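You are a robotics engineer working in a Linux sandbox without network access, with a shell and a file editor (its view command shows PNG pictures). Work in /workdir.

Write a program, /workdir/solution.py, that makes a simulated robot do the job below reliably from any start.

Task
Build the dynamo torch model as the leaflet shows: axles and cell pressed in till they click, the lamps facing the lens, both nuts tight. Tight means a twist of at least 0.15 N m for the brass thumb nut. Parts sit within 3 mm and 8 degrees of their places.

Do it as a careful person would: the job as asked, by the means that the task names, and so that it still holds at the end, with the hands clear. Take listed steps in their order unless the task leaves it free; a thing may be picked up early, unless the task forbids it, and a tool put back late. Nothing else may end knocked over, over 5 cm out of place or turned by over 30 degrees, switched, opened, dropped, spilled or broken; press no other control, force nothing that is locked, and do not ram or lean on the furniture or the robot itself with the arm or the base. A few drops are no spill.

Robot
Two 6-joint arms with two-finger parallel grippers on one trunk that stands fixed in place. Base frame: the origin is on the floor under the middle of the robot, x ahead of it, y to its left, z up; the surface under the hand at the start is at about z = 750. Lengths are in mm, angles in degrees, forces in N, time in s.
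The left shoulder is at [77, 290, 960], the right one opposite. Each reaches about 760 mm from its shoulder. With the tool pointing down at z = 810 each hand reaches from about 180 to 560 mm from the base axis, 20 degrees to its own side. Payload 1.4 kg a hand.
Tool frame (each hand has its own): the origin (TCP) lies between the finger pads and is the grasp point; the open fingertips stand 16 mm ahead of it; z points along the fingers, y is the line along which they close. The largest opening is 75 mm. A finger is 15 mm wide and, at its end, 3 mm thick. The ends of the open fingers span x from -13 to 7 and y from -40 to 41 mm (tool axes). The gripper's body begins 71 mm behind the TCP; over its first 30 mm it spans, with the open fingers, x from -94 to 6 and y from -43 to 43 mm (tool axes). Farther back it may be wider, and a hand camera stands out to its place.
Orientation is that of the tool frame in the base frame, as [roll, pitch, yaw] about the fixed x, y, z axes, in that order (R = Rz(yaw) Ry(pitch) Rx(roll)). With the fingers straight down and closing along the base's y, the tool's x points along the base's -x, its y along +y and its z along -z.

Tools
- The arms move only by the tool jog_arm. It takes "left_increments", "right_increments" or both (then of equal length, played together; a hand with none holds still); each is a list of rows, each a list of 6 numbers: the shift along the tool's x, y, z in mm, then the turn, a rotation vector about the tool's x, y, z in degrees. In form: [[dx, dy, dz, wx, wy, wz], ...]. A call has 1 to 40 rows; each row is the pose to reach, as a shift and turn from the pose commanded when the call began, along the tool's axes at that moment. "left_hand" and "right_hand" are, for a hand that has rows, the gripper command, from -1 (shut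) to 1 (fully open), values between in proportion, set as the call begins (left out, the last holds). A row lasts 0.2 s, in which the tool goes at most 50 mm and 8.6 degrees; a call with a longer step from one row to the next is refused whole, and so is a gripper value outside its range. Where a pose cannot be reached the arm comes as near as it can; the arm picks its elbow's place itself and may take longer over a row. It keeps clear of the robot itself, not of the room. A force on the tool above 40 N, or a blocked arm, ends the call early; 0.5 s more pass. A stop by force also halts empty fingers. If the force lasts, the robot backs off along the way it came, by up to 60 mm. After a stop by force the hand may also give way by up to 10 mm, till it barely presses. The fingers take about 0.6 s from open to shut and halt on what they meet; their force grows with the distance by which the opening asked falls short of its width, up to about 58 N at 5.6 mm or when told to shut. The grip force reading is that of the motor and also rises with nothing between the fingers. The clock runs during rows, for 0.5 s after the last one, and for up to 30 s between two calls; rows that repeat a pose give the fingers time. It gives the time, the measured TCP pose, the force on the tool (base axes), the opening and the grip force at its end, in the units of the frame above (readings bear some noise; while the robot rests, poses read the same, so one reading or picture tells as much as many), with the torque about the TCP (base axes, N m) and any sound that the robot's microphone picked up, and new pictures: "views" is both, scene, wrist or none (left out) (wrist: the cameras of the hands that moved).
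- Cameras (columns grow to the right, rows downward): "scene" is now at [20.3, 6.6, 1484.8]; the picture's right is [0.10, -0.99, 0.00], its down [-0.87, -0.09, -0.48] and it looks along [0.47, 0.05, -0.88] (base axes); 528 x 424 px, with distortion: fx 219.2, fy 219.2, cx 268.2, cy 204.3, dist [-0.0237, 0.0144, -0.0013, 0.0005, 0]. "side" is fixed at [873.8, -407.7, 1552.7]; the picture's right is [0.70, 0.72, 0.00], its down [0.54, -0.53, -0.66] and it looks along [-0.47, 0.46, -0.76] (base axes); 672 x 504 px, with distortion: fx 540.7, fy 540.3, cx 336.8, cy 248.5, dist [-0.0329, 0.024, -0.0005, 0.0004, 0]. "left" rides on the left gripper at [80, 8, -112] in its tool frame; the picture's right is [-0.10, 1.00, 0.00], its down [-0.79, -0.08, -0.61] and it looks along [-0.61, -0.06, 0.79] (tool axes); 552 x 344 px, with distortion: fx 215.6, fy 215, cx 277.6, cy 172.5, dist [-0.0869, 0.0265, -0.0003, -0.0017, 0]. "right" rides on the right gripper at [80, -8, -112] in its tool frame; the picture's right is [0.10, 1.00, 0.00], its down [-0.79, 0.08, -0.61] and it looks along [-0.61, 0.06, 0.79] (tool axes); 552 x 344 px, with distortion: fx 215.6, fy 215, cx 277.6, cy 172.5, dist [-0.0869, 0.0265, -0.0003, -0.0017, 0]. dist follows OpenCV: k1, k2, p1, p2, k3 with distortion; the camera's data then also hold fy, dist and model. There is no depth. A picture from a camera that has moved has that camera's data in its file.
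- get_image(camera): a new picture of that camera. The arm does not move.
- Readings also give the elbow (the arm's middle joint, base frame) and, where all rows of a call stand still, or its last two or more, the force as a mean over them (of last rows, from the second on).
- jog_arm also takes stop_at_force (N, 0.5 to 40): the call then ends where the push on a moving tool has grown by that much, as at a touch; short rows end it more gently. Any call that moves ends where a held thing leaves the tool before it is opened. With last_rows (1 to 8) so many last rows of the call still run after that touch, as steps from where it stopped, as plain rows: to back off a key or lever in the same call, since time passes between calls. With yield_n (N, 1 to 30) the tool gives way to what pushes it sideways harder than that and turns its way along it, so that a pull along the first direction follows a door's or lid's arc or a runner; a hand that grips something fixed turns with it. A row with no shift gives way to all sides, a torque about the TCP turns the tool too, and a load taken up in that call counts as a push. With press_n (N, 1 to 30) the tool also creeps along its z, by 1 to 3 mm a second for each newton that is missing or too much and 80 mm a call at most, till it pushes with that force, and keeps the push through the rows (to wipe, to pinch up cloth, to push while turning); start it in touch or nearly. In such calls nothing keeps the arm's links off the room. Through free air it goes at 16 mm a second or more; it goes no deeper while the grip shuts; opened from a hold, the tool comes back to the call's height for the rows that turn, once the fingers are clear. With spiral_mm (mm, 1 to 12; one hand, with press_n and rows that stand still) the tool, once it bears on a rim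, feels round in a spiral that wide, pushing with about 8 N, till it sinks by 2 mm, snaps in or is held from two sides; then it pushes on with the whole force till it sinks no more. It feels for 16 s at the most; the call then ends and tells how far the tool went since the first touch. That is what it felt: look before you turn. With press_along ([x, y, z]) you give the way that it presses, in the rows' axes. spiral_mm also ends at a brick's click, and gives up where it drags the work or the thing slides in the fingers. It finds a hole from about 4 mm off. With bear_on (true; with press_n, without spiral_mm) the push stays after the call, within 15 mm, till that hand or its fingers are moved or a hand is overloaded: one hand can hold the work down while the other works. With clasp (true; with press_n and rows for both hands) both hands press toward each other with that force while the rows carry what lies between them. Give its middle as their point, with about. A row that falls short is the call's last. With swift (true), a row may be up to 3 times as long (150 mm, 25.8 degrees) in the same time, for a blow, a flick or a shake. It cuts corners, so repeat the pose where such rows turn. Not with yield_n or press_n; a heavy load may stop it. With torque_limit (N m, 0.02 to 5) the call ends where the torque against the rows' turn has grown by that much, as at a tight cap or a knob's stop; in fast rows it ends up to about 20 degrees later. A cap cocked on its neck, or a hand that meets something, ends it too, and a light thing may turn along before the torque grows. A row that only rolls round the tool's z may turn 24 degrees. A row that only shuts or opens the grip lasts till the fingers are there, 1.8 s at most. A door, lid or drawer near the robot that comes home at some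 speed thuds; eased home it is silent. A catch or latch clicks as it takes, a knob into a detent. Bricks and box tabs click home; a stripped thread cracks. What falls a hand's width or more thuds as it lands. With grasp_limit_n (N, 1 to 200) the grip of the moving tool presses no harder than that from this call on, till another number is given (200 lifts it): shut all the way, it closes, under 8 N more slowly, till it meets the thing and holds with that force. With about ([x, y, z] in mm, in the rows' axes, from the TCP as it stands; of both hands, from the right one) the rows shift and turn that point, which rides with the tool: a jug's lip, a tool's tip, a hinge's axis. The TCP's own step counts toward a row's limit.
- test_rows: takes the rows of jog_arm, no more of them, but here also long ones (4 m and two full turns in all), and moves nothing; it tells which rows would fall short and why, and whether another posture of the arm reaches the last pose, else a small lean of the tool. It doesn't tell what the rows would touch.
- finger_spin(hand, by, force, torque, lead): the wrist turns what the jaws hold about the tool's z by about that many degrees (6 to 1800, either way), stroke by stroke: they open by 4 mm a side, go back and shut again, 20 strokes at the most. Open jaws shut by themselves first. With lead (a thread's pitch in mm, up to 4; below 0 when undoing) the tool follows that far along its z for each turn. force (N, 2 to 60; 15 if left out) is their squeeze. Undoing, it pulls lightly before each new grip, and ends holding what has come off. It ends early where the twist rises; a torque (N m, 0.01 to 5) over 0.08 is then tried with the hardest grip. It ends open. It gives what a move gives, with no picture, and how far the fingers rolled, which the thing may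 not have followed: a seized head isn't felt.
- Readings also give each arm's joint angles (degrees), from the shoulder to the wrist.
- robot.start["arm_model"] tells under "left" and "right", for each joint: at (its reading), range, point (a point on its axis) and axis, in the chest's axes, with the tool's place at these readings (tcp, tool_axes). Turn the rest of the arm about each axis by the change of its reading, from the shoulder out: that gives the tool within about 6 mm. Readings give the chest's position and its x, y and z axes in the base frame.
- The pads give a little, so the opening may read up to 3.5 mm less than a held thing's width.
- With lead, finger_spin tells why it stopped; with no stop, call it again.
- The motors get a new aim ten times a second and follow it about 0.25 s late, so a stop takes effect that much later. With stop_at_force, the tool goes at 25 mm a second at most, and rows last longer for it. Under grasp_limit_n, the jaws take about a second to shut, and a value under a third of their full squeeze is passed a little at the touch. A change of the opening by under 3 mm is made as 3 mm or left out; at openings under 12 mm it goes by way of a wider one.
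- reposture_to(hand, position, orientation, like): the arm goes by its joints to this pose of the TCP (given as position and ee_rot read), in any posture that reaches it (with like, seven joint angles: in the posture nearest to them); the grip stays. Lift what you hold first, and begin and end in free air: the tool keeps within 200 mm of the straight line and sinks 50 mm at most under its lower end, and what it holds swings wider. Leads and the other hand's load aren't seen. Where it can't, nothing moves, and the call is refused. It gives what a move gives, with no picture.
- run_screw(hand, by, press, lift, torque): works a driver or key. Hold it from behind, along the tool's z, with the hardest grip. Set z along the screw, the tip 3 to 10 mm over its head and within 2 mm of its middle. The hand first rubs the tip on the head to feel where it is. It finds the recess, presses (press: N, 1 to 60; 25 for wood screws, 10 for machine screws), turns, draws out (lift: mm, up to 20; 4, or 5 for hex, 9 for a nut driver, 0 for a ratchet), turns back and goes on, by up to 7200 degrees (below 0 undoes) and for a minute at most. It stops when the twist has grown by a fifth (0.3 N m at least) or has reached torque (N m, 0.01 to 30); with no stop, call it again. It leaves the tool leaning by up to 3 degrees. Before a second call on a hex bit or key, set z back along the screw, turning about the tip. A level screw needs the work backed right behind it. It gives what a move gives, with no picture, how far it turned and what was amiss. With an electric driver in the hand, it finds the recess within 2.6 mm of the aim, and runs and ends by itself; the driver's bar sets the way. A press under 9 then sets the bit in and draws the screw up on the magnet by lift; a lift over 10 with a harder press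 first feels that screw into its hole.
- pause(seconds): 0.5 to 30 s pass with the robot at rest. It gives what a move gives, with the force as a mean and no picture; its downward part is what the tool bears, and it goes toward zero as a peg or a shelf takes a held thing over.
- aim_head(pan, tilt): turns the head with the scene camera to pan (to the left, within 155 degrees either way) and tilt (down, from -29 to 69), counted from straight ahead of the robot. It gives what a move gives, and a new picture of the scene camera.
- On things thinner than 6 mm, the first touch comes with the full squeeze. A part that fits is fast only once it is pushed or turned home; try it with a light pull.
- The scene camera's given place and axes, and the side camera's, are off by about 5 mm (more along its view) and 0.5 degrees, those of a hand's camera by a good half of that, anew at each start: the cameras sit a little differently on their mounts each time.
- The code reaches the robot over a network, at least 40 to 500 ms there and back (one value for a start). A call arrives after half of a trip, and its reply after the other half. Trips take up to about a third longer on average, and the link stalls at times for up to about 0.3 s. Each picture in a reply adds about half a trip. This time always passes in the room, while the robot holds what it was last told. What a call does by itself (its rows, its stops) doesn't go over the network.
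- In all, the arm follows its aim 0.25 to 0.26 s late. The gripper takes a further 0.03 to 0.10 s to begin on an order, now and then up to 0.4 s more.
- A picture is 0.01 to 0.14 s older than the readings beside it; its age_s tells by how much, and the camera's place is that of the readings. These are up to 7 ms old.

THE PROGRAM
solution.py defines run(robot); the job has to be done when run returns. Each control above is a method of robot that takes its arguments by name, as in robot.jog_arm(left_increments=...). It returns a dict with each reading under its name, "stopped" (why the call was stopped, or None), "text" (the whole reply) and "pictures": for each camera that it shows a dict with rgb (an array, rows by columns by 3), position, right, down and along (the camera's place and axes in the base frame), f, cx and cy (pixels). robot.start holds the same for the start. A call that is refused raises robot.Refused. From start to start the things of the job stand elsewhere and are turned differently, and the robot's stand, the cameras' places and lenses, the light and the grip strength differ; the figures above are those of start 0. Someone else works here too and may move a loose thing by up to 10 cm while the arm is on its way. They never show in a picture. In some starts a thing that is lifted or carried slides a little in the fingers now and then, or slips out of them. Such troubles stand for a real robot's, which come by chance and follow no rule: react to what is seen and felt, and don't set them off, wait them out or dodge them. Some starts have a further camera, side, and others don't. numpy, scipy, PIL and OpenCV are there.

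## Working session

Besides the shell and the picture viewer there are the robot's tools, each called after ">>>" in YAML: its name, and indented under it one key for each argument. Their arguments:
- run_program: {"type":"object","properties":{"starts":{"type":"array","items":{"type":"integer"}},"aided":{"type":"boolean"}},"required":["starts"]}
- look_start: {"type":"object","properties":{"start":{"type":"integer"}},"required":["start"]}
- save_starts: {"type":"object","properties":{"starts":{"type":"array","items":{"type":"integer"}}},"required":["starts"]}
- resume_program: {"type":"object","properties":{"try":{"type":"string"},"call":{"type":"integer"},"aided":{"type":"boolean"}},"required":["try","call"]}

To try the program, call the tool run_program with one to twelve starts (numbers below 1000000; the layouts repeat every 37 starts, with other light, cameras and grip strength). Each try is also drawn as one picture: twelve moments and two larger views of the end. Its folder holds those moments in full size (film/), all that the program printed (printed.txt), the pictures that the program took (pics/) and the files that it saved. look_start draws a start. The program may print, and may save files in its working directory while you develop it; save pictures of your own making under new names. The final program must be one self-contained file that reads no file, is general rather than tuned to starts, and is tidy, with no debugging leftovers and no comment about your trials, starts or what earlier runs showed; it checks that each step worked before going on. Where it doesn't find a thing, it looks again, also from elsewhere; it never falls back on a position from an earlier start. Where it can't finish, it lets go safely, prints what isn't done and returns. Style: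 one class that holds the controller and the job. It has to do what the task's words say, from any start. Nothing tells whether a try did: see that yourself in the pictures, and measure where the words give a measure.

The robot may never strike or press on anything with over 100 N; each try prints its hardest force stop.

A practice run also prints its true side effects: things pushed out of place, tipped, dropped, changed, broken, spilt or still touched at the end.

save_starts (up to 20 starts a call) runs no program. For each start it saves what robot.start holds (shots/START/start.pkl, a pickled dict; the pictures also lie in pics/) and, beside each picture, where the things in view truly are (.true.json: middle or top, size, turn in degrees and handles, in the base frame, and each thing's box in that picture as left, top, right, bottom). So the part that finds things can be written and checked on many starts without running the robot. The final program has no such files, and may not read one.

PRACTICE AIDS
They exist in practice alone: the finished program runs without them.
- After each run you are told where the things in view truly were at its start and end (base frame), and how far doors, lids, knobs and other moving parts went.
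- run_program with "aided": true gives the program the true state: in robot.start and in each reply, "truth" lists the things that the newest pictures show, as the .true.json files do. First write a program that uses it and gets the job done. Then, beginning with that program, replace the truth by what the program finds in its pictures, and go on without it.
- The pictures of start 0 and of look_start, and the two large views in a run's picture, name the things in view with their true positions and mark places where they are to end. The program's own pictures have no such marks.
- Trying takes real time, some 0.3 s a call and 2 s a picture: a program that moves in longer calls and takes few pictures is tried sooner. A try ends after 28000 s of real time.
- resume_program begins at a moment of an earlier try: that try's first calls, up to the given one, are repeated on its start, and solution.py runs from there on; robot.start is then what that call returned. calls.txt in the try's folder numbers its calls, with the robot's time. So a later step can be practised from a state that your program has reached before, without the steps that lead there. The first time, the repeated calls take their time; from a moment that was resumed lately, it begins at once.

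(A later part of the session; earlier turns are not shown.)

```bash
cd /workdir && wc -l src/*.py && cat src/a_geometry.py src/b_arm.py
```

```text
  234 src/a_geometry.py
  151 src/b_arm.py
  112 src/c_fit.py
  177 src/d_models.py
   64 src/e_find.py
   98 src/f_space.py
  169 src/g_parts.py
   81 src/g_plan.py
  233 src/h_robot.py
 1319 total
"""Builds the dynamo torch model with two arms, guided by their wrist cameras."""
from types import SimpleNamespace as Record

import cv2
import numpy as np
from scipy.optimize import least_squares
from scipy.spatial.transform import Rotation

X, Y, Z = np.eye(3)


# ---------------------------------------------------------------- rigid frames (mm, degrees)

def turn(vector):
    """Rotation matrix of a rotation vector."""
    return cv2.Rodrigues(np.radians(np.asarray(vector, float)))[0]


def turn_of(matrix):
    """Rotation vector of a rotation matrix."""
    return Rotation.from_matrix(matrix[..., :3, :3]).as_rotvec(degrees=True)


def frame(place=(0, 0, 0), axes=None):
    pose = np.eye(4)
    pose[:3, 3] = place
    if axes is not None:
        pose[:3, :3] = axes
    return pose


def flat(x, y, z, yaw=0.0):
    """An upright frame, turned about the vertical."""
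    return frame((x, y, z), turn(Z * yaw))


def inverse(pose):
    return frame(-pose[:3, 3] @ pose[:3, :3], pose[:3, :3].T)


def carry(pose, points):
    """Points of a frame in the frame's parent."""
    return np.asarray(points, float) @ pose[:3, :3].T + pose[:3, 3]


def nudge(pose, step, pivot=None):
    """The pose shifted by step[:3] and turned by step[3:] about the pivot, in the parent's axes."""
    pivot = pose[:3, 3] if pivot is None else pivot
    axes = turn(step[3:])
    return frame(axes @ (pose[:3, 3] - pivot) + pivot + step[:3], axes @ pose[:3, :3])


def gap(goal, pose):
    """The step that nudges pose to goal."""
    return np.r_[goal[:3, 3] - pose[:3, 3], turn_of(goal[:3, :3] @ pose[:3, :3].T)]


def length(vector):
    return np.linalg.norm(vector, axis=-1)


def unit(vector):
    return vector / np.maximum(length(vector), 1e-9)[..., None]


def heading(vector):
    return np.degrees(np.arctan2(vector[1], vector[0]))


def wrap(angle, period=360.0):
    return (angle + period / 2) % period - period / 2


def angle_between(a, b):
    return np.degrees(np.arccos(np.clip(unit(a) @ unit(b), -1, 1)))


# ---------------------------------------------------------------- shapes: outlines raised to prisms

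def circle(radius, x=0.0, y=0.0):
    angle = np.linspace(0, 2 * np.pi, 4 * int(3.5 + radius / 5), endpoint=False)
    radius *= 1 + (np.pi / len(angle)) ** 2 / 3
    return np.c_[x + radius * np.cos(angle), y + radius * np.sin(angle)]


def oblong(x0, x1, y0, y1, corner=0.0):
    """A rectangle with rounded corners, counter-clockwise from the (x1, y0) corner."""
    points = []
    for k, (x, y) in enumerate(((x1 - corner, y0 + corner), (x1 - corner, y1 - corner),
                                (x0 + corner, y1 - corner), (x0 + corner, y0 + corner))):
        angle = np.radians(90 * k - 90 + np.linspace(0, 90, 6 if corner else 1))
        points += list(np.c_[x + corner * np.cos(angle), y + corner * np.sin(angle)])
    return np.array(points)


def prism(outline, z0, z1, colour, holes=(), pose=None, spacing=2.0):
    """A counter-clockwise outline with holes, raised from z0 to z1, and sample points along its rims."""
    loops = [np.asarray(outline, float)] + [np.asarray(hole, float)[::-1] for hole in holes]
    start = np.vstack(loops)
    side = np.vstack([np.roll(loop, -1, 0) - loop for loop in loops])
    before = np.vstack([loop - np.roll(loop, 1, 0) for loop in loops])
    counts = np.maximum(1, np.round(length(side) / spacing)).astype(int)
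    index = np.repeat(np.arange(len(start)), counts)
    share = np.concatenate([(np.arange(n) + 0.5) / n for n in counts])
    rim = start[index] + side[index] * share[:, None]
    return Record(pose=np.eye(4) if pose is None else pose, start=start, side=side, before=before,
                  low=np.r_[start.min(0), z0], high=np.r_[start.max(0), z1], colour=colour,
                  rim=rim, tangent=unit(side)[index], spacing=spacing,
                  breaks=np.cumsum([len(loop) for loop in loops])[:-1])


def cross2(a, b):
    return a[..., 0] * b[..., 1] - a[..., 1] * b[..., 0]


def placed(shape, pose):
    """The prisms of a shape, each with its pose in the world."""
    return [(solid, pose @ solid.pose) for solid in shape]


def cast(solids, eye, rays):
    """For each ray: the distance to the first solid that it meets, that solid's index and the surface normal."""
    reach = np.full(len(rays), np.inf)
    which = np.full(len(rays), -1)
    normal = np.zeros((len(rays), 3))
    for number, (solid, pose) in enumerate(solids):
        axes = pose[:3, :3]
        origin = (eye - pose[:3, 3]) @ axes
        local = rays @ axes + 1e-9
        a, b = (solid.low - origin) / local, (solid.high - origin) / local
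        enter, leave = np.minimum(a, b).max(1), np.maximum(a, b).min(1)
        index = np.flatnonzero((enter <= leave) & (leave > 0) & (enter < reach))
        if not len(index):
            continue
        local = local[index]
        offset = solid.start - origin[:2]
        facing = cross2(offset, solid.side) < 0
        best, face = np.full(len(index), np.inf), np.zeros((len(index), 3))
        if facing.any():
            side, corner = solid.side[facing], offset[facing]
            slant = cross2(local[:, None], side)
            far = cross2(corner, side) / slant
            along = cross2(corner, local[:, None]) / slant
            height = origin[2] + far * local[:, 2:]
            far[(far < 0) | (along < 0) | (along > 1) | (height < solid.low[2]) | (height > solid.high[2])] = np.inf
            best = far.min(1)
            face[:, :2] = unit(side)[far.argmin(1)][:, ::-1] * (1, -1)
        if not solid.low[2] <= origin[2] <= solid.high[2]:
            above = origin[2] > solid.high[2]
            far = (b if above else a)[index, 2]
            spot = (local[:, :2] * far[:, None])[:, None] - offset
            straddle = (spot[..., 1] >= 0) != (spot[..., 1] >= solid.side[:, 1])
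            left = (cross2(solid.side, spot) > 0) == (solid.side[:, 1] > 0)
            cap = ((straddle & left).sum(1) % 2 == 1) & (far > 0) & (far < best)
            best[cap], face[cap] = far[cap], Z if above else -Z
        nearer = best < reach[index]
        index = index[nearer]
        reach[index], which[index], normal[index] = best[nearer], number, face[nearer] @ axes.T
    return reach, which, normal


def outline_points(solid, pose, eye):
    """Points and directions along the edges of a prism that can show from the eye."""
    origin = (eye - pose[:3, 3]) @ pose[:3, :3]
    facing = cross2(solid.tangent, solid.rim - origin[:2]) > 0
    points, tangents = [], []
    for z, cap in ((solid.low[2], origin[2] < solid.low[2]), (solid.high[2], origin[2] > solid.high[2])):
        shown = facing | cap
        points.append(np.c_[solid.rim[shown], np.full(shown.sum(), z)])
        tangents.append(np.c_[solid.tangent[shown], np.zeros(shown.sum())])
    offset = solid.start - origin[:2]
    corners = solid.start[(cross2(offset, solid.side) < 0) != (cross2(offset, solid.before) < 0)]
    count = max(1, round((solid.high[2] - solid.low[2]) / solid.spacing))
    for z in solid.low[2] + (np.arange(count) + 0.5) / count * (solid.high[2] - solid.low[2]):
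        points.append(np.c_[corners, np.full(len(corners), z)])
        tangents.append(np.tile(Z, (len(corners), 1)))
    return carry(pose, np.vstack(points)), np.vstack(tangents) @ pose[:3, :3].T


# ---------------------------------------------------------------- cameras

def make_view(picture):
    """A picture with its lens and the pose that the robot gives for it."""
    axes = Rotation.from_matrix(np.array([picture["right"], picture["down"], picture["along"]], float).T)
    return Record(rgb=np.ascontiguousarray(picture["rgb"]), gain=np.ones(3, np.float32),
                  pose=frame(picture["position"], axes.as_matrix()),
                  focal=np.array([picture["f"], picture.get("fy", picture["f"])], float),
                  centre=np.array([picture["cx"], picture["cy"]], float),
                  dist=np.array(picture.get("dist", np.zeros(5)), float), hidden=None, solids=[])


def distort(view, plain):
    k1, k2, p1, p2, k3 = view.dist
    x, y = plain[..., 0], plain[..., 1]
    r2 = x * x + y * y
    gain = 1 + r2 * (k1 + r2 * (k2 + r2 * k3))
    return np.stack([x * gain + 2 * p1 * x * y + p2 * (r2 + 2 * x * x),
                     y * gain + p1 * (r2 + 2 * y * y) + 2 * p2 * x * y], -1)


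def project(view, points):
    local = (points - view.pose[:3, 3]) @ view.pose[:3, :3]
    plain = np.clip(local[..., :2] / np.maximum(local[..., 2:], 1.0), -3, 3)
    return distort(view, plain) * view.focal + view.centre


def rays_of(view, pixels):
    seen = (np.asarray(pixels, float) - view.centre) / view.focal
    plain = seen.copy()
    for _ in range(6):
        plain += seen - distort(view, plain)
    return unit(np.concatenate([plain, np.ones_like(plain[..., :1])], -1)) @ view.pose[:3, :3].T


def on_level(view, pixels, z):
    """Where the rays through the pixels meet the height z."""
    rays, eye = rays_of(view, pixels), view.pose[:3, 3]
    return eye + rays * ((z - eye[2]) / np.minimum(rays[..., 2:], -1e-3))


def in_sight(view, pixels, border=2):
    """Which pixels lie in the picture and aren't covered by the hand."""
    rows, columns = view.rgb.shape[:2]
    u, v = np.round(pixels[..., 0]).astype(int), np.round(pixels[..., 1]).astype(int)
    inside = (u >= border) & (u < columns - border) & (v >= border) & (v < rows - border)
    if view.hidden is not None:
        inside &= ~view.hidden[np.clip(v, 0, rows - 1), np.clip(u, 0, columns - 1)]
    return inside


def sample(view, pixels):
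    """The balanced colours at a two-dimensional array of pixels."""
    pixels = pixels.astype(np.float32)
    return cv2.remap(view.rgb, pixels, None, cv2.INTER_LINEAR, borderMode=cv2.BORDER_REPLICATE) * view.gain


# ---------------------------------------------------------------- arm kinematics

DOWN = np.diag([-1.0, 1.0, -1.0])
MOVING_JOINTS = [0, 1, 3, 4, 5, 6]
SQUARE_POSTURE = np.array([0.0, 0.0, 90.0, 90.0, 90.0, 0.0])


def spin(axis, angles):
    """Rotation matrices about one unit axis for an array of angles."""
    angles = np.radians(np.asarray(angles, float))[..., None, None]
    cross = np.cross(np.eye(3), axis)
    return np.eye(3) + np.sin(angles) * cross + (1 - np.cos(angles)) * (cross @ cross)


def frames(places, axes):
    poses = np.zeros(np.broadcast_shapes(places.shape[:-1], axes.shape[:-2]) + (4, 4))
    poses[..., :3, :3], poses[..., :3, 3], poses[..., 3, 3] = axes, places, 1
    return poses


def forward(chain, angles):
    """The tool's pose at these joint angles, with each joint's point and axis."""
    moved, points, axes = np.eye(4), [], []
    for k, (point, axis) in enumerate(zip(chain.points, chain.axes)):
        about = spin(axis, angles[..., k] - chain.angles[k])
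        moved = moved @ frames(point - about @ point, about)
        points.append(moved[..., :3, :3] @ point + moved[..., :3, 3])
        axes.append(moved[..., :3, :3] @ axis)
    return moved @ chain.tool, np.stack(points, -2), np.stack(axes, -2)


def make_chain(start, hand):
    """An arm's joints in the base frame, brought to the square posture, with the lengths that its inverse needs."""
    model, chest = start["arm_model"][hand], np.array(start["chest position"], float)
    at, limits, points, axes = (np.array(model[key], float)[MOVING_JOINTS] for key in ("at", "range", "point", "axis"))
    given = Record(angles=at, points=points + chest, axes=unit(axes),
                   tool=frame(chest + model["tcp"], Rotation.from_matrix(np.array(model["tool_axes"]).T).as_matrix()))
    tool, points, axes = forward(given, SQUARE_POSTURE)
    points[:, 1], points[2, 0] = points[0, 1], points[1, 0]
    wrist = np.array([points[3, 0], points[0, 1], points[4, 2]])
    points[5] = wrist
    limits[2, 0] = heading((points[3] - points[2])[::2]) + 10
    return Record(angles=SQUARE_POSTURE, points=points, axes=np.round(axes), limits=limits,
                  tool=frame((tool[0, 3], points[0, 1], tool[2, 3]), DOWN),
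                  wrist=(wrist - tool[:3, 3]) * (-1, 0, -1))


def backward(chain, poses):
    """The joint angles for tool poses; a pose out of reach gives angles beyond the limits."""
    base, shoulder, elbow, bend = chain.points[:4]
    wrist = poses[..., :3, :3] @ chain.wrist + poses[..., :3, 3] - base
    swing = np.degrees(np.arctan2(wrist[..., 1], wrist[..., 0]))
    m = spin(Z, -swing) @ poses[..., :3, :3] @ DOWN
    pitch = np.arctan2(m[..., 0, 2], m[..., 2, 2])
    drop = bend[2] - chain.points[5, 2]
    out = length(wrist[..., :2]) + base[0] - shoulder[0] + drop * np.sin(pitch)
    up = wrist[..., 2] + base[2] - shoulder[2] + drop * np.cos(pitch)
    upper, fore = length(elbow - shoulder), length(bend - elbow)
    cosine = (out ** 2 + up ** 2 - upper ** 2 - fore ** 2) / (2 * upper * fore)
    fold = np.arccos(np.clip(cosine, -1, 1))
    lift = np.arctan2(out, up) - np.arctan2(fore * np.sin(fold), upper + fore * np.cos(fold))
    kink = np.arctan2(bend[2] - elbow[2], bend[0] - elbow[0])
    return np.stack([swing * chain.axes[0, 2], np.degrees(lift), np.degrees(fold + kink),
                     np.degrees(pitch - lift - fold - kink) + 180,
                     90 - np.degrees(np.arcsin(np.clip(m[..., 1, 2], -1, 1))) * chain.axes[4, 0],
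                     np.degrees(np.arctan2(m[..., 1, 0], m[..., 1, 1])) * chain.axes[5, 2]], -1)


# An arm's errors: its joints' zeros, their give under the arm's weight, the camera's mount, the arm's foot, the
# shift that makes up for the zeros in the trimmed posture (it fades as the arm stretches) and the first joint's play.
ZEROS, GIVE, MOUNT, FOOT = (slice(k, k + 6) for k in range(0, 24, 6))
TRIM, FADE, PLAY = slice(24, 27), 27, 28
USUAL_ERRORS = np.array([0, 0, .4, 0, 0, 0, 0, .05, -.02, .26, .26, 0] + [0] * 12 + [0, 0, -0.9, 27, 0.08])
ERROR_SPREAD = np.array([1, 1, 1, 3, 3, 3, .01, .04, .08, .25, .3, .01, 3, 3, 3, .3, .3, .3,
                         10, 10, 5, .4, .5, .6, 1.7, 1.7, 1.7, 3, .04])
TRIMMED_POSTURE = np.array([0.0, 32.0, 124.0, 24.0, 90.0, 0.0])
LINK_MASSES = np.array([0.8, 1.0, 0.4, 0.8])
LINKS_CARRIED = np.arange(6)[:, None] <= np.array([1, 2, 3, 5])


def sag(chain, errors, angles):
    """By how much the links' angles differ from the motors'."""
    tool, points, axes = forward(chain, angles)
    middles = np.stack([points[..., 1:3, :].mean(-2), points[..., 2:4, :].mean(-2), points[..., 4, :],
                        tool[..., :3, :] @ (-30, 0, -80, 1)], -2)
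    moment = ((middles[..., None, :, :] - points[..., None, :]) * (LINKS_CARRIED * LINK_MASSES)[..., None]).sum(-2)
    return errors[ZEROS] + errors[GIVE] * (np.cross(moment, -0.00981 * Z) * axes).sum(-1)


def trim(chain, errors, angles=None):
    """The shift of the tool that comes on top of the joints' errors."""
    tools = forward(chain, TRIMMED_POSTURE + np.outer((0, 1), sag(chain, errors, TRIMMED_POSTURE)))[0]
    shift = tools[0, :3, 3] - tools[1, :3, 3] + errors[TRIM]
    if angles is None:
        return shift
    shoulder, elbow, wrist = np.moveaxis(forward(chain, angles)[1][..., 1:4, :], -2, 0)
    fold = length(np.cross(unit(elbow - shoulder), unit(wrist - elbow)))
    return shift * np.minimum(1, errors[FADE] * fold / (np.abs(unit(wrist - shoulder) @ shift) + 1e-6))[..., None]


def shifted(poses, shift):
    return frames(poses[..., :3, 3] + shift, poses[..., :3, :3])


def foot_of(errors):
    return nudge(np.eye(4), errors[FOOT], np.array([350.0, 0.0, 780.0]))


def true_tool(chain, errors, angles, slack=0.0):
    """Where the tool truly is at these motor angles; slack is the side (-1 to 1) that the first motor pushed last."""
    links = angles + sag(chain, errors, angles) - np.multiply.outer(slack * errors[PLAY], np.eye(6)[0])
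    return foot_of(errors) @ shifted(forward(chain, links)[0], trim(chain, errors, angles))


def motor_angles(chain, errors, poses):
    """The motor angles that truly bring the tool to the poses."""
    poses, shift = inverse(foot_of(errors)) @ poses, trim(chain, errors)
    for _ in range(6):
        links = backward(chain, shifted(poses, -shift))
        angles = links - sag(chain, errors, links - errors[ZEROS])
        shift, before = trim(chain, errors, angles), shift
        if np.abs(shift - before).max() < 0.05:
            break
    return angles


def joint_room(chain, errors, poses):
    """By how many degrees the poses stay within the joints' limits, both as they are and as they are read."""
    poses = inverse(foot_of(errors)) @ poses
    angles = np.stack([backward(chain, poses), backward(chain, shifted(poses, -trim(chain, errors))) - errors[ZEROS]])
    return np.minimum(angles - chain.limits[:, 0], chain.limits[:, 1] - angles).min((0, -1))


def sighting_misses(chain, errors, mount, sightings):
    """How far each sighting of a landmark puts it from its place."""
    angles, slack, seen, places = (np.array([vars(s)[key] for s in sightings])
                                   for key in ("angles", "slack", "seen", "place"))
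    implied = true_tool(chain, errors, angles, slack) @ nudge(mount, errors[MOUNT]) @ seen
    return np.c_[implied[:, :3, 3] - places[:, :3, 3], turn_of(places[:, :3, :3].swapaxes(1, 2) @ implied[:, :3, :3])]


def fit_errors(chain, errors, mount, sightings):
    """The arm's errors that best explain its camera's sightings of landmarks."""
    def residuals(scaled):
        misses = sighting_misses(chain, USUAL_ERRORS + scaled * ERROR_SPREAD, mount, sightings)
        misses = (misses / [0.5, 0.5, 0.4, 0.4, 0.15, 0.12]).ravel()
        return np.r_[misses / (1 + (misses / 3) ** 2) ** 0.25, scaled]

    return USUAL_ERRORS + least_squares(residuals, (errors - USUAL_ERRORS) / ERROR_SPREAD, max_nfev=20).x * ERROR_SPREAD
```

```bash
cd /workdir && cat src/c_fit.py src/d_models.py
```

```text
# ---------------------------------------------------------------- fitting shapes to pictures

def shade(solids, which, normal):
    """The colours that hit surfaces should show; NaN where that can't be told, as on bright metal."""
    table = np.array([COLOURS[solid.colour] for solid, _ in solids] + [COLOURS["table"]], float)
    upward = np.where(which < 0, 1.0, np.clip(normal[:, 2], 0, 1))
    return table[which] * (0.5 + 0.5 * upward)[:, None]


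def find_edges(view, shape, pose, around=(), most=500):
    """The edge points of a shape that should show in a view, with the colour step expected across each."""
    eye, own = view.pose[:3, 3], placed(shape, pose)
    found = [outline_points(solid, place, eye) for solid, place in own]
    points, tangents = np.vstack([f[0] for f in found]), np.vstack([f[1] for f in found])
    pixels = project(view, points)
    run = project(view, points + tangents) - pixels
    keep = np.flatnonzero(in_sight(view, pixels, 4) & (length(run) > 0.15))
    keep = keep[::max(1, len(keep) // (2 * most))]
    points, tangents, pixels, run = points[keep], tangents[keep], pixels[keep], run[keep]
    across = unit(run)[:, ::-1] * (1, -1)
    solids = own + list(around) + view.solids
    rays = rays_of(view, np.vstack([pixels - 0.8 * across, pixels, pixels + 0.8 * across]))
    reach, which, normal = cast(solids, eye, rays)
    colours = shade(solids, which, normal).reshape(3, -1, 3)
    reach, which = reach.reshape(3, -1), which.reshape(3, -1)
    distance = length(points - eye)
    mine = (which >= 0) & (which < len(own))
    covered = (reach[1] < distance - 0.8) | (~mine & (reach < distance - 4)).any(0)
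    step = colours[2] - colours[0]
    unknown = np.isnan(step).any(1)
    strength = np.where(unknown, 0.3, length(np.nan_to_num(step)) / (length(np.nan_to_num(colours).sum(0)) / 3 + 30))
    normal = normal.reshape(3, -1, 3)
    crease = (which[0] != which[2]) | ((normal[0] * normal[2]).sum(1) < 0.7)
    mirrored = (np.isnan(colours[..., 0]) & (normal[..., 2] < 0.5))[::2].any(0) & (mine[0] != mine[2])
    keep = ~covered & (strength > 0.12) & (mine[0] | mine[2]) & crease
    return Record(view=view, points=carry(inverse(pose), points[keep]), tangents=tangents[keep] @ pose[:3, :3],
                  step=unit(np.nan_to_num(step[keep])), unknown=unknown[keep],
                  weight=(np.minimum(length(run), 1.5) * np.where(mirrored, 0.4, 1))[keep])


def measure_edges(edges, pose, span):
    """For each edge point: its normal in the picture, and the contrast along it from -span to span pixels."""
    view, points = edges.view, carry(pose, edges.points)
    pixels = project(view, points)
    along = unit(project(view, points + edges.tangents @ pose[:3, :3].T) - pixels)
    across = along[:, ::-1] * (1, -1)
    offsets = np.arange(-2 * span - 2, 2 * span + 3) / 2
    line = pixels[:, None] + across[:, None] * offsets[:, None]
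    profile = sum(sample(view, line + k * along[:, None]) for k in (-1, 0, 1)) / 3
    step = profile[:, 4:] + profile[:, 3:-1] - profile[:, 1:-3] - profile[:, :-4]
    level = length(profile[:, 2:-2].mean(1))[:, None] + 60
    contrast = np.where(edges.unknown[:, None], length(step), (step * edges.step[:, None]).sum(2)) / (2 * level)
    return points, across, contrast * in_sight(view, line[:, 2:-2], 1)


def edge_offsets(contrast, span):
    """The likeliest edge in each contrast profile: its offset in pixels and how clear it is (0 to 1)."""
    offsets = np.arange(-2 * span + 1, 2 * span) / 2
    middle = contrast[:, 1:-1]
    peak = (middle >= contrast[:, :-2]) & (middle > contrast[:, 2:])
    merit = np.where(peak, np.minimum(middle, 0.1 + 0.4 * middle), 0) * np.exp(-(offsets / span) ** 2)
    best, rows = merit.argmax(1), np.arange(len(contrast))
    a, b, c = (contrast[rows, best + k] for k in range(3))
    shift = np.clip(0.25 * (a - c) / np.minimum(a - 2 * b + c, -1e-6), -0.25, 0.25)
    return offsets[best] + shift, np.clip((b - 0.02) / 0.08, 0, 1) * (merit[rows, best] > 0)


def pixel_jacobian(view, points, across, pivot):
    """How far the points move along their normals in the picture for a nudge about the pivot."""
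    pixels = project(view, points)
    shift = np.stack([((project(view, points + 0.1 * axis) - pixels) * across).sum(1) * 10 for axis in (X, Y, Z)], 1)
    return np.c_[shift, np.radians(np.cross(points - pivot, shift))]


def fit_shape(views, shape, pose, spread, around=(), spans=(6, 4, 3, 2, 2), home=None):
    """Moves a shape till its edges lie on those of the pictures.

    spread is how far it may be from home, as six standard deviations or as a covariance of the nudge.
    The result holds the pose, the share of edges that were found and the pose's information matrix.
    """
    home = pose if home is None else home
    spread = np.asarray(spread, float)
    prior = np.linalg.inv(spread) if spread.ndim == 2 else np.diag(spread ** -2.0)
    result = Record(pose=pose, share=0.0, count=0, information=np.zeros((6, 6)))
    edge_sets, drift = [], np.inf
    for span in spans:
        if drift > 1.5:
            edge_sets, drift = [find_edges(view, shape, pose, around) for view in views], 0.0
            edge_sets = [edges for edges in edge_sets if len(edges.points) > 3]
            if not edge_sets:
                return result
        rows, misses, clear, weights = [], [], [], []
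        for edges in edge_sets:
            points, across, contrast = measure_edges(edges, pose, span)
            miss, clarity = edge_offsets(contrast, span)
            rows.append(pixel_jacobian(edges.view, points, across, pose[:3, 3]))
            misses.append(miss)
            clear.append(clarity)
            weights.append(edges.weight)
        rows, misses, clear, weights = np.vstack(rows), *map(np.concatenate, (misses, clear, weights))
        step, pull = np.zeros(6), prior @ gap(home, pose)
        for scale in np.geomspace(span, max(0.6, span / 4), 6):
            weight = weights * clear / (1 + ((misses - rows @ step) / scale) ** 2) ** 2
            information = (rows * weight[:, None]).T @ rows
            step = np.linalg.solve(information + prior, rows.T @ (weight * misses) + pull)
        pose = nudge(pose, step)
        drift += np.abs(rows @ step).max()
        found = weights * clear * np.exp(-((misses - rows @ step) / 1.2) ** 2)
        result = Record(pose=pose, share=found.sum() / weights.sum(), count=found.sum(), information=information)
    return result


# ---------------------------------------------------------------- the things of the job (mm)

TABLE_TOP, BOARD_TOP = 750.0, 760.0
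METAL = (np.nan, np.nan, np.nan)
COLOURS = dict(table=(200, 200, 200), board=(215, 195, 155), brown=(150, 110, 85), blue=(65, 110, 175), steel=METAL,
               orange=(225, 115, 65), black=(55, 55, 58), white=(225, 225, 225), copper=(175, 100, 55),
               grey=(80, 80, 84), yellow=(195, 170, 90), red=(190, 50, 45), green=(55, 135, 70),
               amber=(205, 188, 120), glass=(125, 165, 170), brass=(190, 145, 45), hand=(45, 45, 47),
               hole=(60, 58, 55), silver=(170, 170, 170))

# The case's frame: x toward the lens, y away from the lever's side, z up from what it stands on.
FLOOR = 26.0
HOLE_A, HOLE_B, HOLE_LEVER = (-70.3, 17.1), (-18.0, 31.7), (15.2, -24.0)
STUDS, CELL_RING = ((-128.8, 12.4), (62.35, 12.4)), (30.2, 40.4)


def disc(radius, z0, z1, colour, bore=0.0, at=(0.0, 0.0)):
    return prism(circle(radius, *at), z0, z1, colour, [circle(bore, *at)] if bore else [])


def block(x0, x1, y0, y1, z0, z1, colour, wall=0.0, spacing=2.0):
    hollow = [oblong(x0 + wall, x1 - wall, y0 + wall, y1 - wall)] if wall else []
    return prism(oblong(x0, x1, y0, y1), z0, z1, colour, hollow, spacing=spacing)


def case_shape():
    outer, inner = oblong(-145.8, 145.8, -42.9, 67.7, 14.1), oblong(-142.7, 142.7, -39.8, 64.6, 10.9)
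    rim = np.vstack([[4.2, -42.9], outer, [-75.6, -42.9], [-75.6, -39.8], inner[::-1], [4.2, -39.8]])
    holes = [circle(4.3, *at) for at in (HOLE_A, HOLE_B, HOLE_LEVER)]
    return [block(-155, 155, -78, 78, 2.4, FLOOR - 8, "brown", spacing=3),
            prism(outer, FLOOR - 8, FLOOR, "blue", holes, spacing=3),
            prism(rim, FLOOR, FLOOR + 8.6, "blue", spacing=3),
            block(42.5, 74.2, -34.8, -13.4, FLOOR, FLOOR + 8.1, "blue", 2.6, 3),
            *(block(x0, x1, -16.1, 40.8, FLOOR, FLOOR + 10.9, "blue", 2.6, 3)
              for x0, x1 in ((77.0, 94.0), (99.1, 126.0), (128.3, 140.0))),
            disc(14.7, FLOOR, FLOOR + 7.7, "blue", 11.8, CELL_RING),
            *(disc(2.9, FLOOR, FLOOR + 64.5, "steel", at=at) for at in STUDS),
            *(disc(2.7, FLOOR - 8, FLOOR + 10.8, "steel", at=at) for at in ((-85.4, -47.7), (-82.8, -70.7)))]


CASE = case_shape()

# The board's frame lies on its top, with the axes of the robot's base when it stands square.
CUPS = ((132, -215), (132, -270), (132, -325))
BOARD = [block(-163, 177, -378, 378, -10, 0, "board", spacing=6),
         *(disc(8.6, 0, 16, "board", 5.6, at) for at in CUPS),
         *(disc(2.5, 0, 10, "board", at=(67, y)) for y in (-215, -270)),
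         *(block(-46.7, 10.7, y - half, y + half, 0, 9, "board", 2.4)
           for y, half in ((-210, 8.4), (-275, 13.5), (-340, 6))),
         *(block(105, 169, y - 4, y + 4, 0, 14, "board") for y in (-60, 60))]
CLUTTER = [block(55, 300, -680, -425, -10, 30, "board"), block(-120, 80, -660, -425, -10, 70, "red"),
           block(235, 420, 255, 460, -10, 70, "orange"), block(280, 600, -900, 900, -10, 500, "white")]
TABLE = block(-200, 235, -430, 460, -30, -10, "table", spacing=6)
STAND = block(-200, 166, -435, 435, 0, 866, "black", spacing=50)


# A part's frame lies in the middle of its underside, with the axes of the case when it is fitted.
SIDEWAYS = frame(axes=np.array([Y, Z, X]).T)
HALF_TURN, UPSIDE_DOWN = turn(Z * 180), turn(Y * 180)
ON_SIDE, ON_FACE = turn(X * 90), turn(Y * 90)
LEVER_HANDLE = flat(0, 0, 0, 199.5)


def stub(radius, x0, x1, colour, y, z):
    return prism(circle(radius, y, z), x0, x1, colour, pose=SIDEWAYS)


def arc(radius, first, last, count):
    angle = np.radians(np.linspace(first, last, count))
    return radius * np.c_[np.cos(angle), np.sin(angle)]


def lever_shape():
    outline = np.vstack([arc(11.6, 37, 323, 16), arc(69.5, -5.8, -53.2, 9), arc(83.2, -53.2, -4.8, 9),
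                         arc(7, -90, 90, 7) + (118.4, 0)])
    return [prism(outline, 0, 10, "orange", [circle(4.1)], LEVER_HANDLE)]


def surface_points(shape, spacing):
    """Points on the rims and sides of a shape."""
    points = []
    for solid in shape:
        rim = solid.rim[::max(1, round(spacing / solid.spacing))]
        for z in np.linspace(solid.low[2], solid.high[2], 2 + int((solid.high[2] - solid.low[2]) / (2 * spacing))):
            points.append(carry(solid.pose, np.c_[rim, np.full(len(rim), z)]))
    return np.vstack(points)


def make_kind(name, shape, holds, round=False, twins=(), lookalikes=(), lying=(), colour=None, bore=0.0):
    """A kind of part.

    holds are the places where it can be pinched. twins are the turns that leave it the same, lookalikes those that
    only its details tell apart, and lying those that bring it to its other ways of resting.
    """
    points = surface_points(shape, 4 if len(shape[0].rim) < 150 else 8)
    low, high = points.min(0), points.max(0)
    middle = (low + high) / 2

    def about_middle(turns):
        return [frame(middle - axes @ middle, axes) for axes in (np.eye(3), *turns)]

    return Record(name=name, shape=shape, holds=holds, round=round, points=points, middle=middle, height=high[2],
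                  radius=length(points - middle).max(), twins=about_middle(twins), lookalikes=about_middle(lookalikes),
                  attitudes=[np.eye(3), *lying], colour=colour or shape[0].colour, bore=bore, grips=None)


def hold(width, axis, across, heights, pose=None):
    """Two faces that lie a width apart along x or y: their extent the other way, and upward."""
    return Record(width=width, across=across, heights=heights,
                  pose=(np.eye(4) if pose is None else pose) @ flat(0, 0, 0, 90 * (axis == "x")))


def wheel(name, radius, height, colour, bore=0.0, shape=None, lying=(ON_FACE,)):
    return make_kind(name, shape or [disc(radius, 0, height, colour, bore)], [hold(2 * radius, "y", (0, 0), (0, height))],
                     round=True, twins=[UPSIDE_DOWN], lying=lying, colour=colour, bore=bore)


def box_holds(length_x, length_y, height):
    return [hold(length_x, "x", (-length_y / 2, length_y / 2), (0, height)),
            hold(length_y, "y", (-length_x / 2, length_x / 2), (0, height))]


AXLE = wheel("axle", 4, 54, "steel")
COIL = wheel("coil", 22, 11, "copper", 4.1, [disc(22, 0, 1.6, "grey"), disc(20, 1.6, 9.4, "copper"),
                                             disc(22, 9.4, 11, "grey", 4.1), disc(18.2, -0.05, 11.05, "copper", 8.8)])
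BLACK_PINION = wheel("black pinion", 11.4, 24, "black", 4.3)
WHITE_PINION = wheel("white pinion", 11.2, 14, "white", 4.3)
FLYWHEEL = wheel("flywheel", 26.8, 12, "steel", 4.1)
SLEEVE = wheel("sleeve", 7.9, 48, "black", 3.3)
LEVER = make_kind("lever", lever_shape(), [hold(14, "y", (14, 66), (0, 10), LEVER_HANDLE),
                                           hold(14, "y", (86, 118), (0, 10), LEVER_HANDLE)],
                  lying=[UPSIDE_DOWN], bore=4.1)
GEAR = make_kind("yellow gear", [disc(42, 0, 8, "yellow"), disc(11, 8, 19, "yellow", 4.1)],
                 [hold(22, "y", (0, 0), (8, 19))], round=True, bore=4.1)
SWITCH = make_kind("switch", [block(-12, 12, -7, 7, 0, 20, "red"),
                              *(block(x - 1, x + 1, -6, 6, 20, 21, "red") for x in (-7.5, -2.5, 2.5, 7.5))],
                   box_holds(24, 14, 20), twins=[HALF_TURN], lookalikes=[UPSIDE_DOWN], lying=[ON_SIDE, ON_FACE])
CELL = make_kind("cell", [disc(11, 0, 27, "green"), disc(7, 27, 28, "silver")], [hold(22, "y", (0, 0), (0, 27))],
                 round=True, lookalikes=[UPSIDE_DOWN], lying=[ON_FACE])
LAMP_BOARD = make_kind("lamp board", [block(-5, 5, -25, 25, 0, 10, "black"), block(-1.5, 1.5, -25, 25, 10, 40, "green"),
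                                      *(stub(3.9, 1.5, 11.7, "white", y, 25) for y in (-15, 0, 15))],
                       [hold(50, "y", (-1.5, 1.5), (0, 40))], lying=[ON_FACE, ON_FACE.T], colour="green")
REFLECTOR = make_kind("reflector", [block(-10, 10, -25, 25, 0, 36, "steel"),
                                    *(stub(6.7, 10, 10.1, "hole", y, 24.2) for y in (-15, 0, 15)),
                                    *(stub(2.9, -10.1, -10, "hole", y, 24.2) for y in (-15, 0, 15))],
                      box_holds(20, 50, 36), lookalikes=[HALF_TURN, UPSIDE_DOWN, HALF_TURN @ UPSIDE_DOWN],
                      lying=[ON_FACE])
LENS = make_kind("lens", [block(-2.5, 2.5, -25, 25, 0, 40, "amber")], box_holds(5, 50, 40),
                 twins=[HALF_TURN, UPSIDE_DOWN, HALF_TURN @ UPSIDE_DOWN], lying=[ON_FACE])
COVER = make_kind("cover", [prism(oblong(-110, 110, -27, 27, 12), 0, 5, "glass", [circle(3.5, x) for x in (-95.5, 95.5)])],
                  [hold(54, "y", (-60, 60), (0, 5))], twins=[HALF_TURN, UPSIDE_DOWN, HALF_TURN @ UPSIDE_DOWN])
NUT = make_kind("nut", [disc(12.3, 4, 12, "brass", 3), disc(5.5, 0, 4, "brass")], [hold(24.6, "y", (0, 0), (4, 12))],
                round=True, lying=[ON_FACE, UPSIDE_DOWN], bore=3.0)


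def step(kind, place, z, travel, force=10.0, click=False):
    """One part's place in the case's frame; it is guided over the last millimetres of its travel down to it."""
    return Record(kind=kind, seat=frame((*place, z)), travel=travel, force=force, click=click, part=None)


AXLE_TOP, STUD_TOP = FLOOR + 46, FLOOR + 64.5
LEAFLET = [*((AXLE, hole, FLOOR - 8, 8, 28, True) for hole in (HOLE_A, HOLE_B, HOLE_LEVER)),
           *((kind, hole, z, AXLE_TOP - z) for kind, hole, z in (
               (COIL, HOLE_B, FLOOR), (BLACK_PINION, HOLE_A, FLOOR), (LEVER, HOLE_LEVER, FLOOR),
               (FLYWHEEL, HOLE_B, FLOOR + 11), (GEAR, HOLE_A, FLOOR + 24), (WHITE_PINION, HOLE_B, FLOOR + 23))),
           (SWITCH, (58.35, -24.1), FLOOR, 8.1), (CELL, CELL_RING, FLOOR, 7.7, 28, True),
           *((kind, (x, 12.35), FLOOR, 10.9) for kind, x in ((LAMP_BOARD, 85.5), (REFLECTOR, 112.55), (LENS, 134.15))),
           *((SLEEVE, stud, FLOOR, STUD_TOP - FLOOR) for stud in STUDS),
           (COVER, np.mean(STUDS, 0), FLOOR + 48, STUD_TOP - FLOOR - 48),
           *((NUT, stud, FLOOR + 53, STUD_TOP - FLOOR - 53) for stud in STUDS)]

# The holders on the board, and the order in which loose parts are looked for: the most distinct ones first.
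HOLDERS = [*((AXLE, flat(*cup, 0)) for cup in CUPS), (LENS, flat(-18, -340, 0, -90)), (COVER, flat(137, 0, 14, -90))]
SEARCH_ORDER = [COVER, LEVER, GEAR, COIL, SWITCH, CELL, LAMP_BOARD, NUT, LENS, BLACK_PINION, SLEEVE, WHITE_PINION,
                FLYWHEEL, REFLECTOR, AXLE]
```

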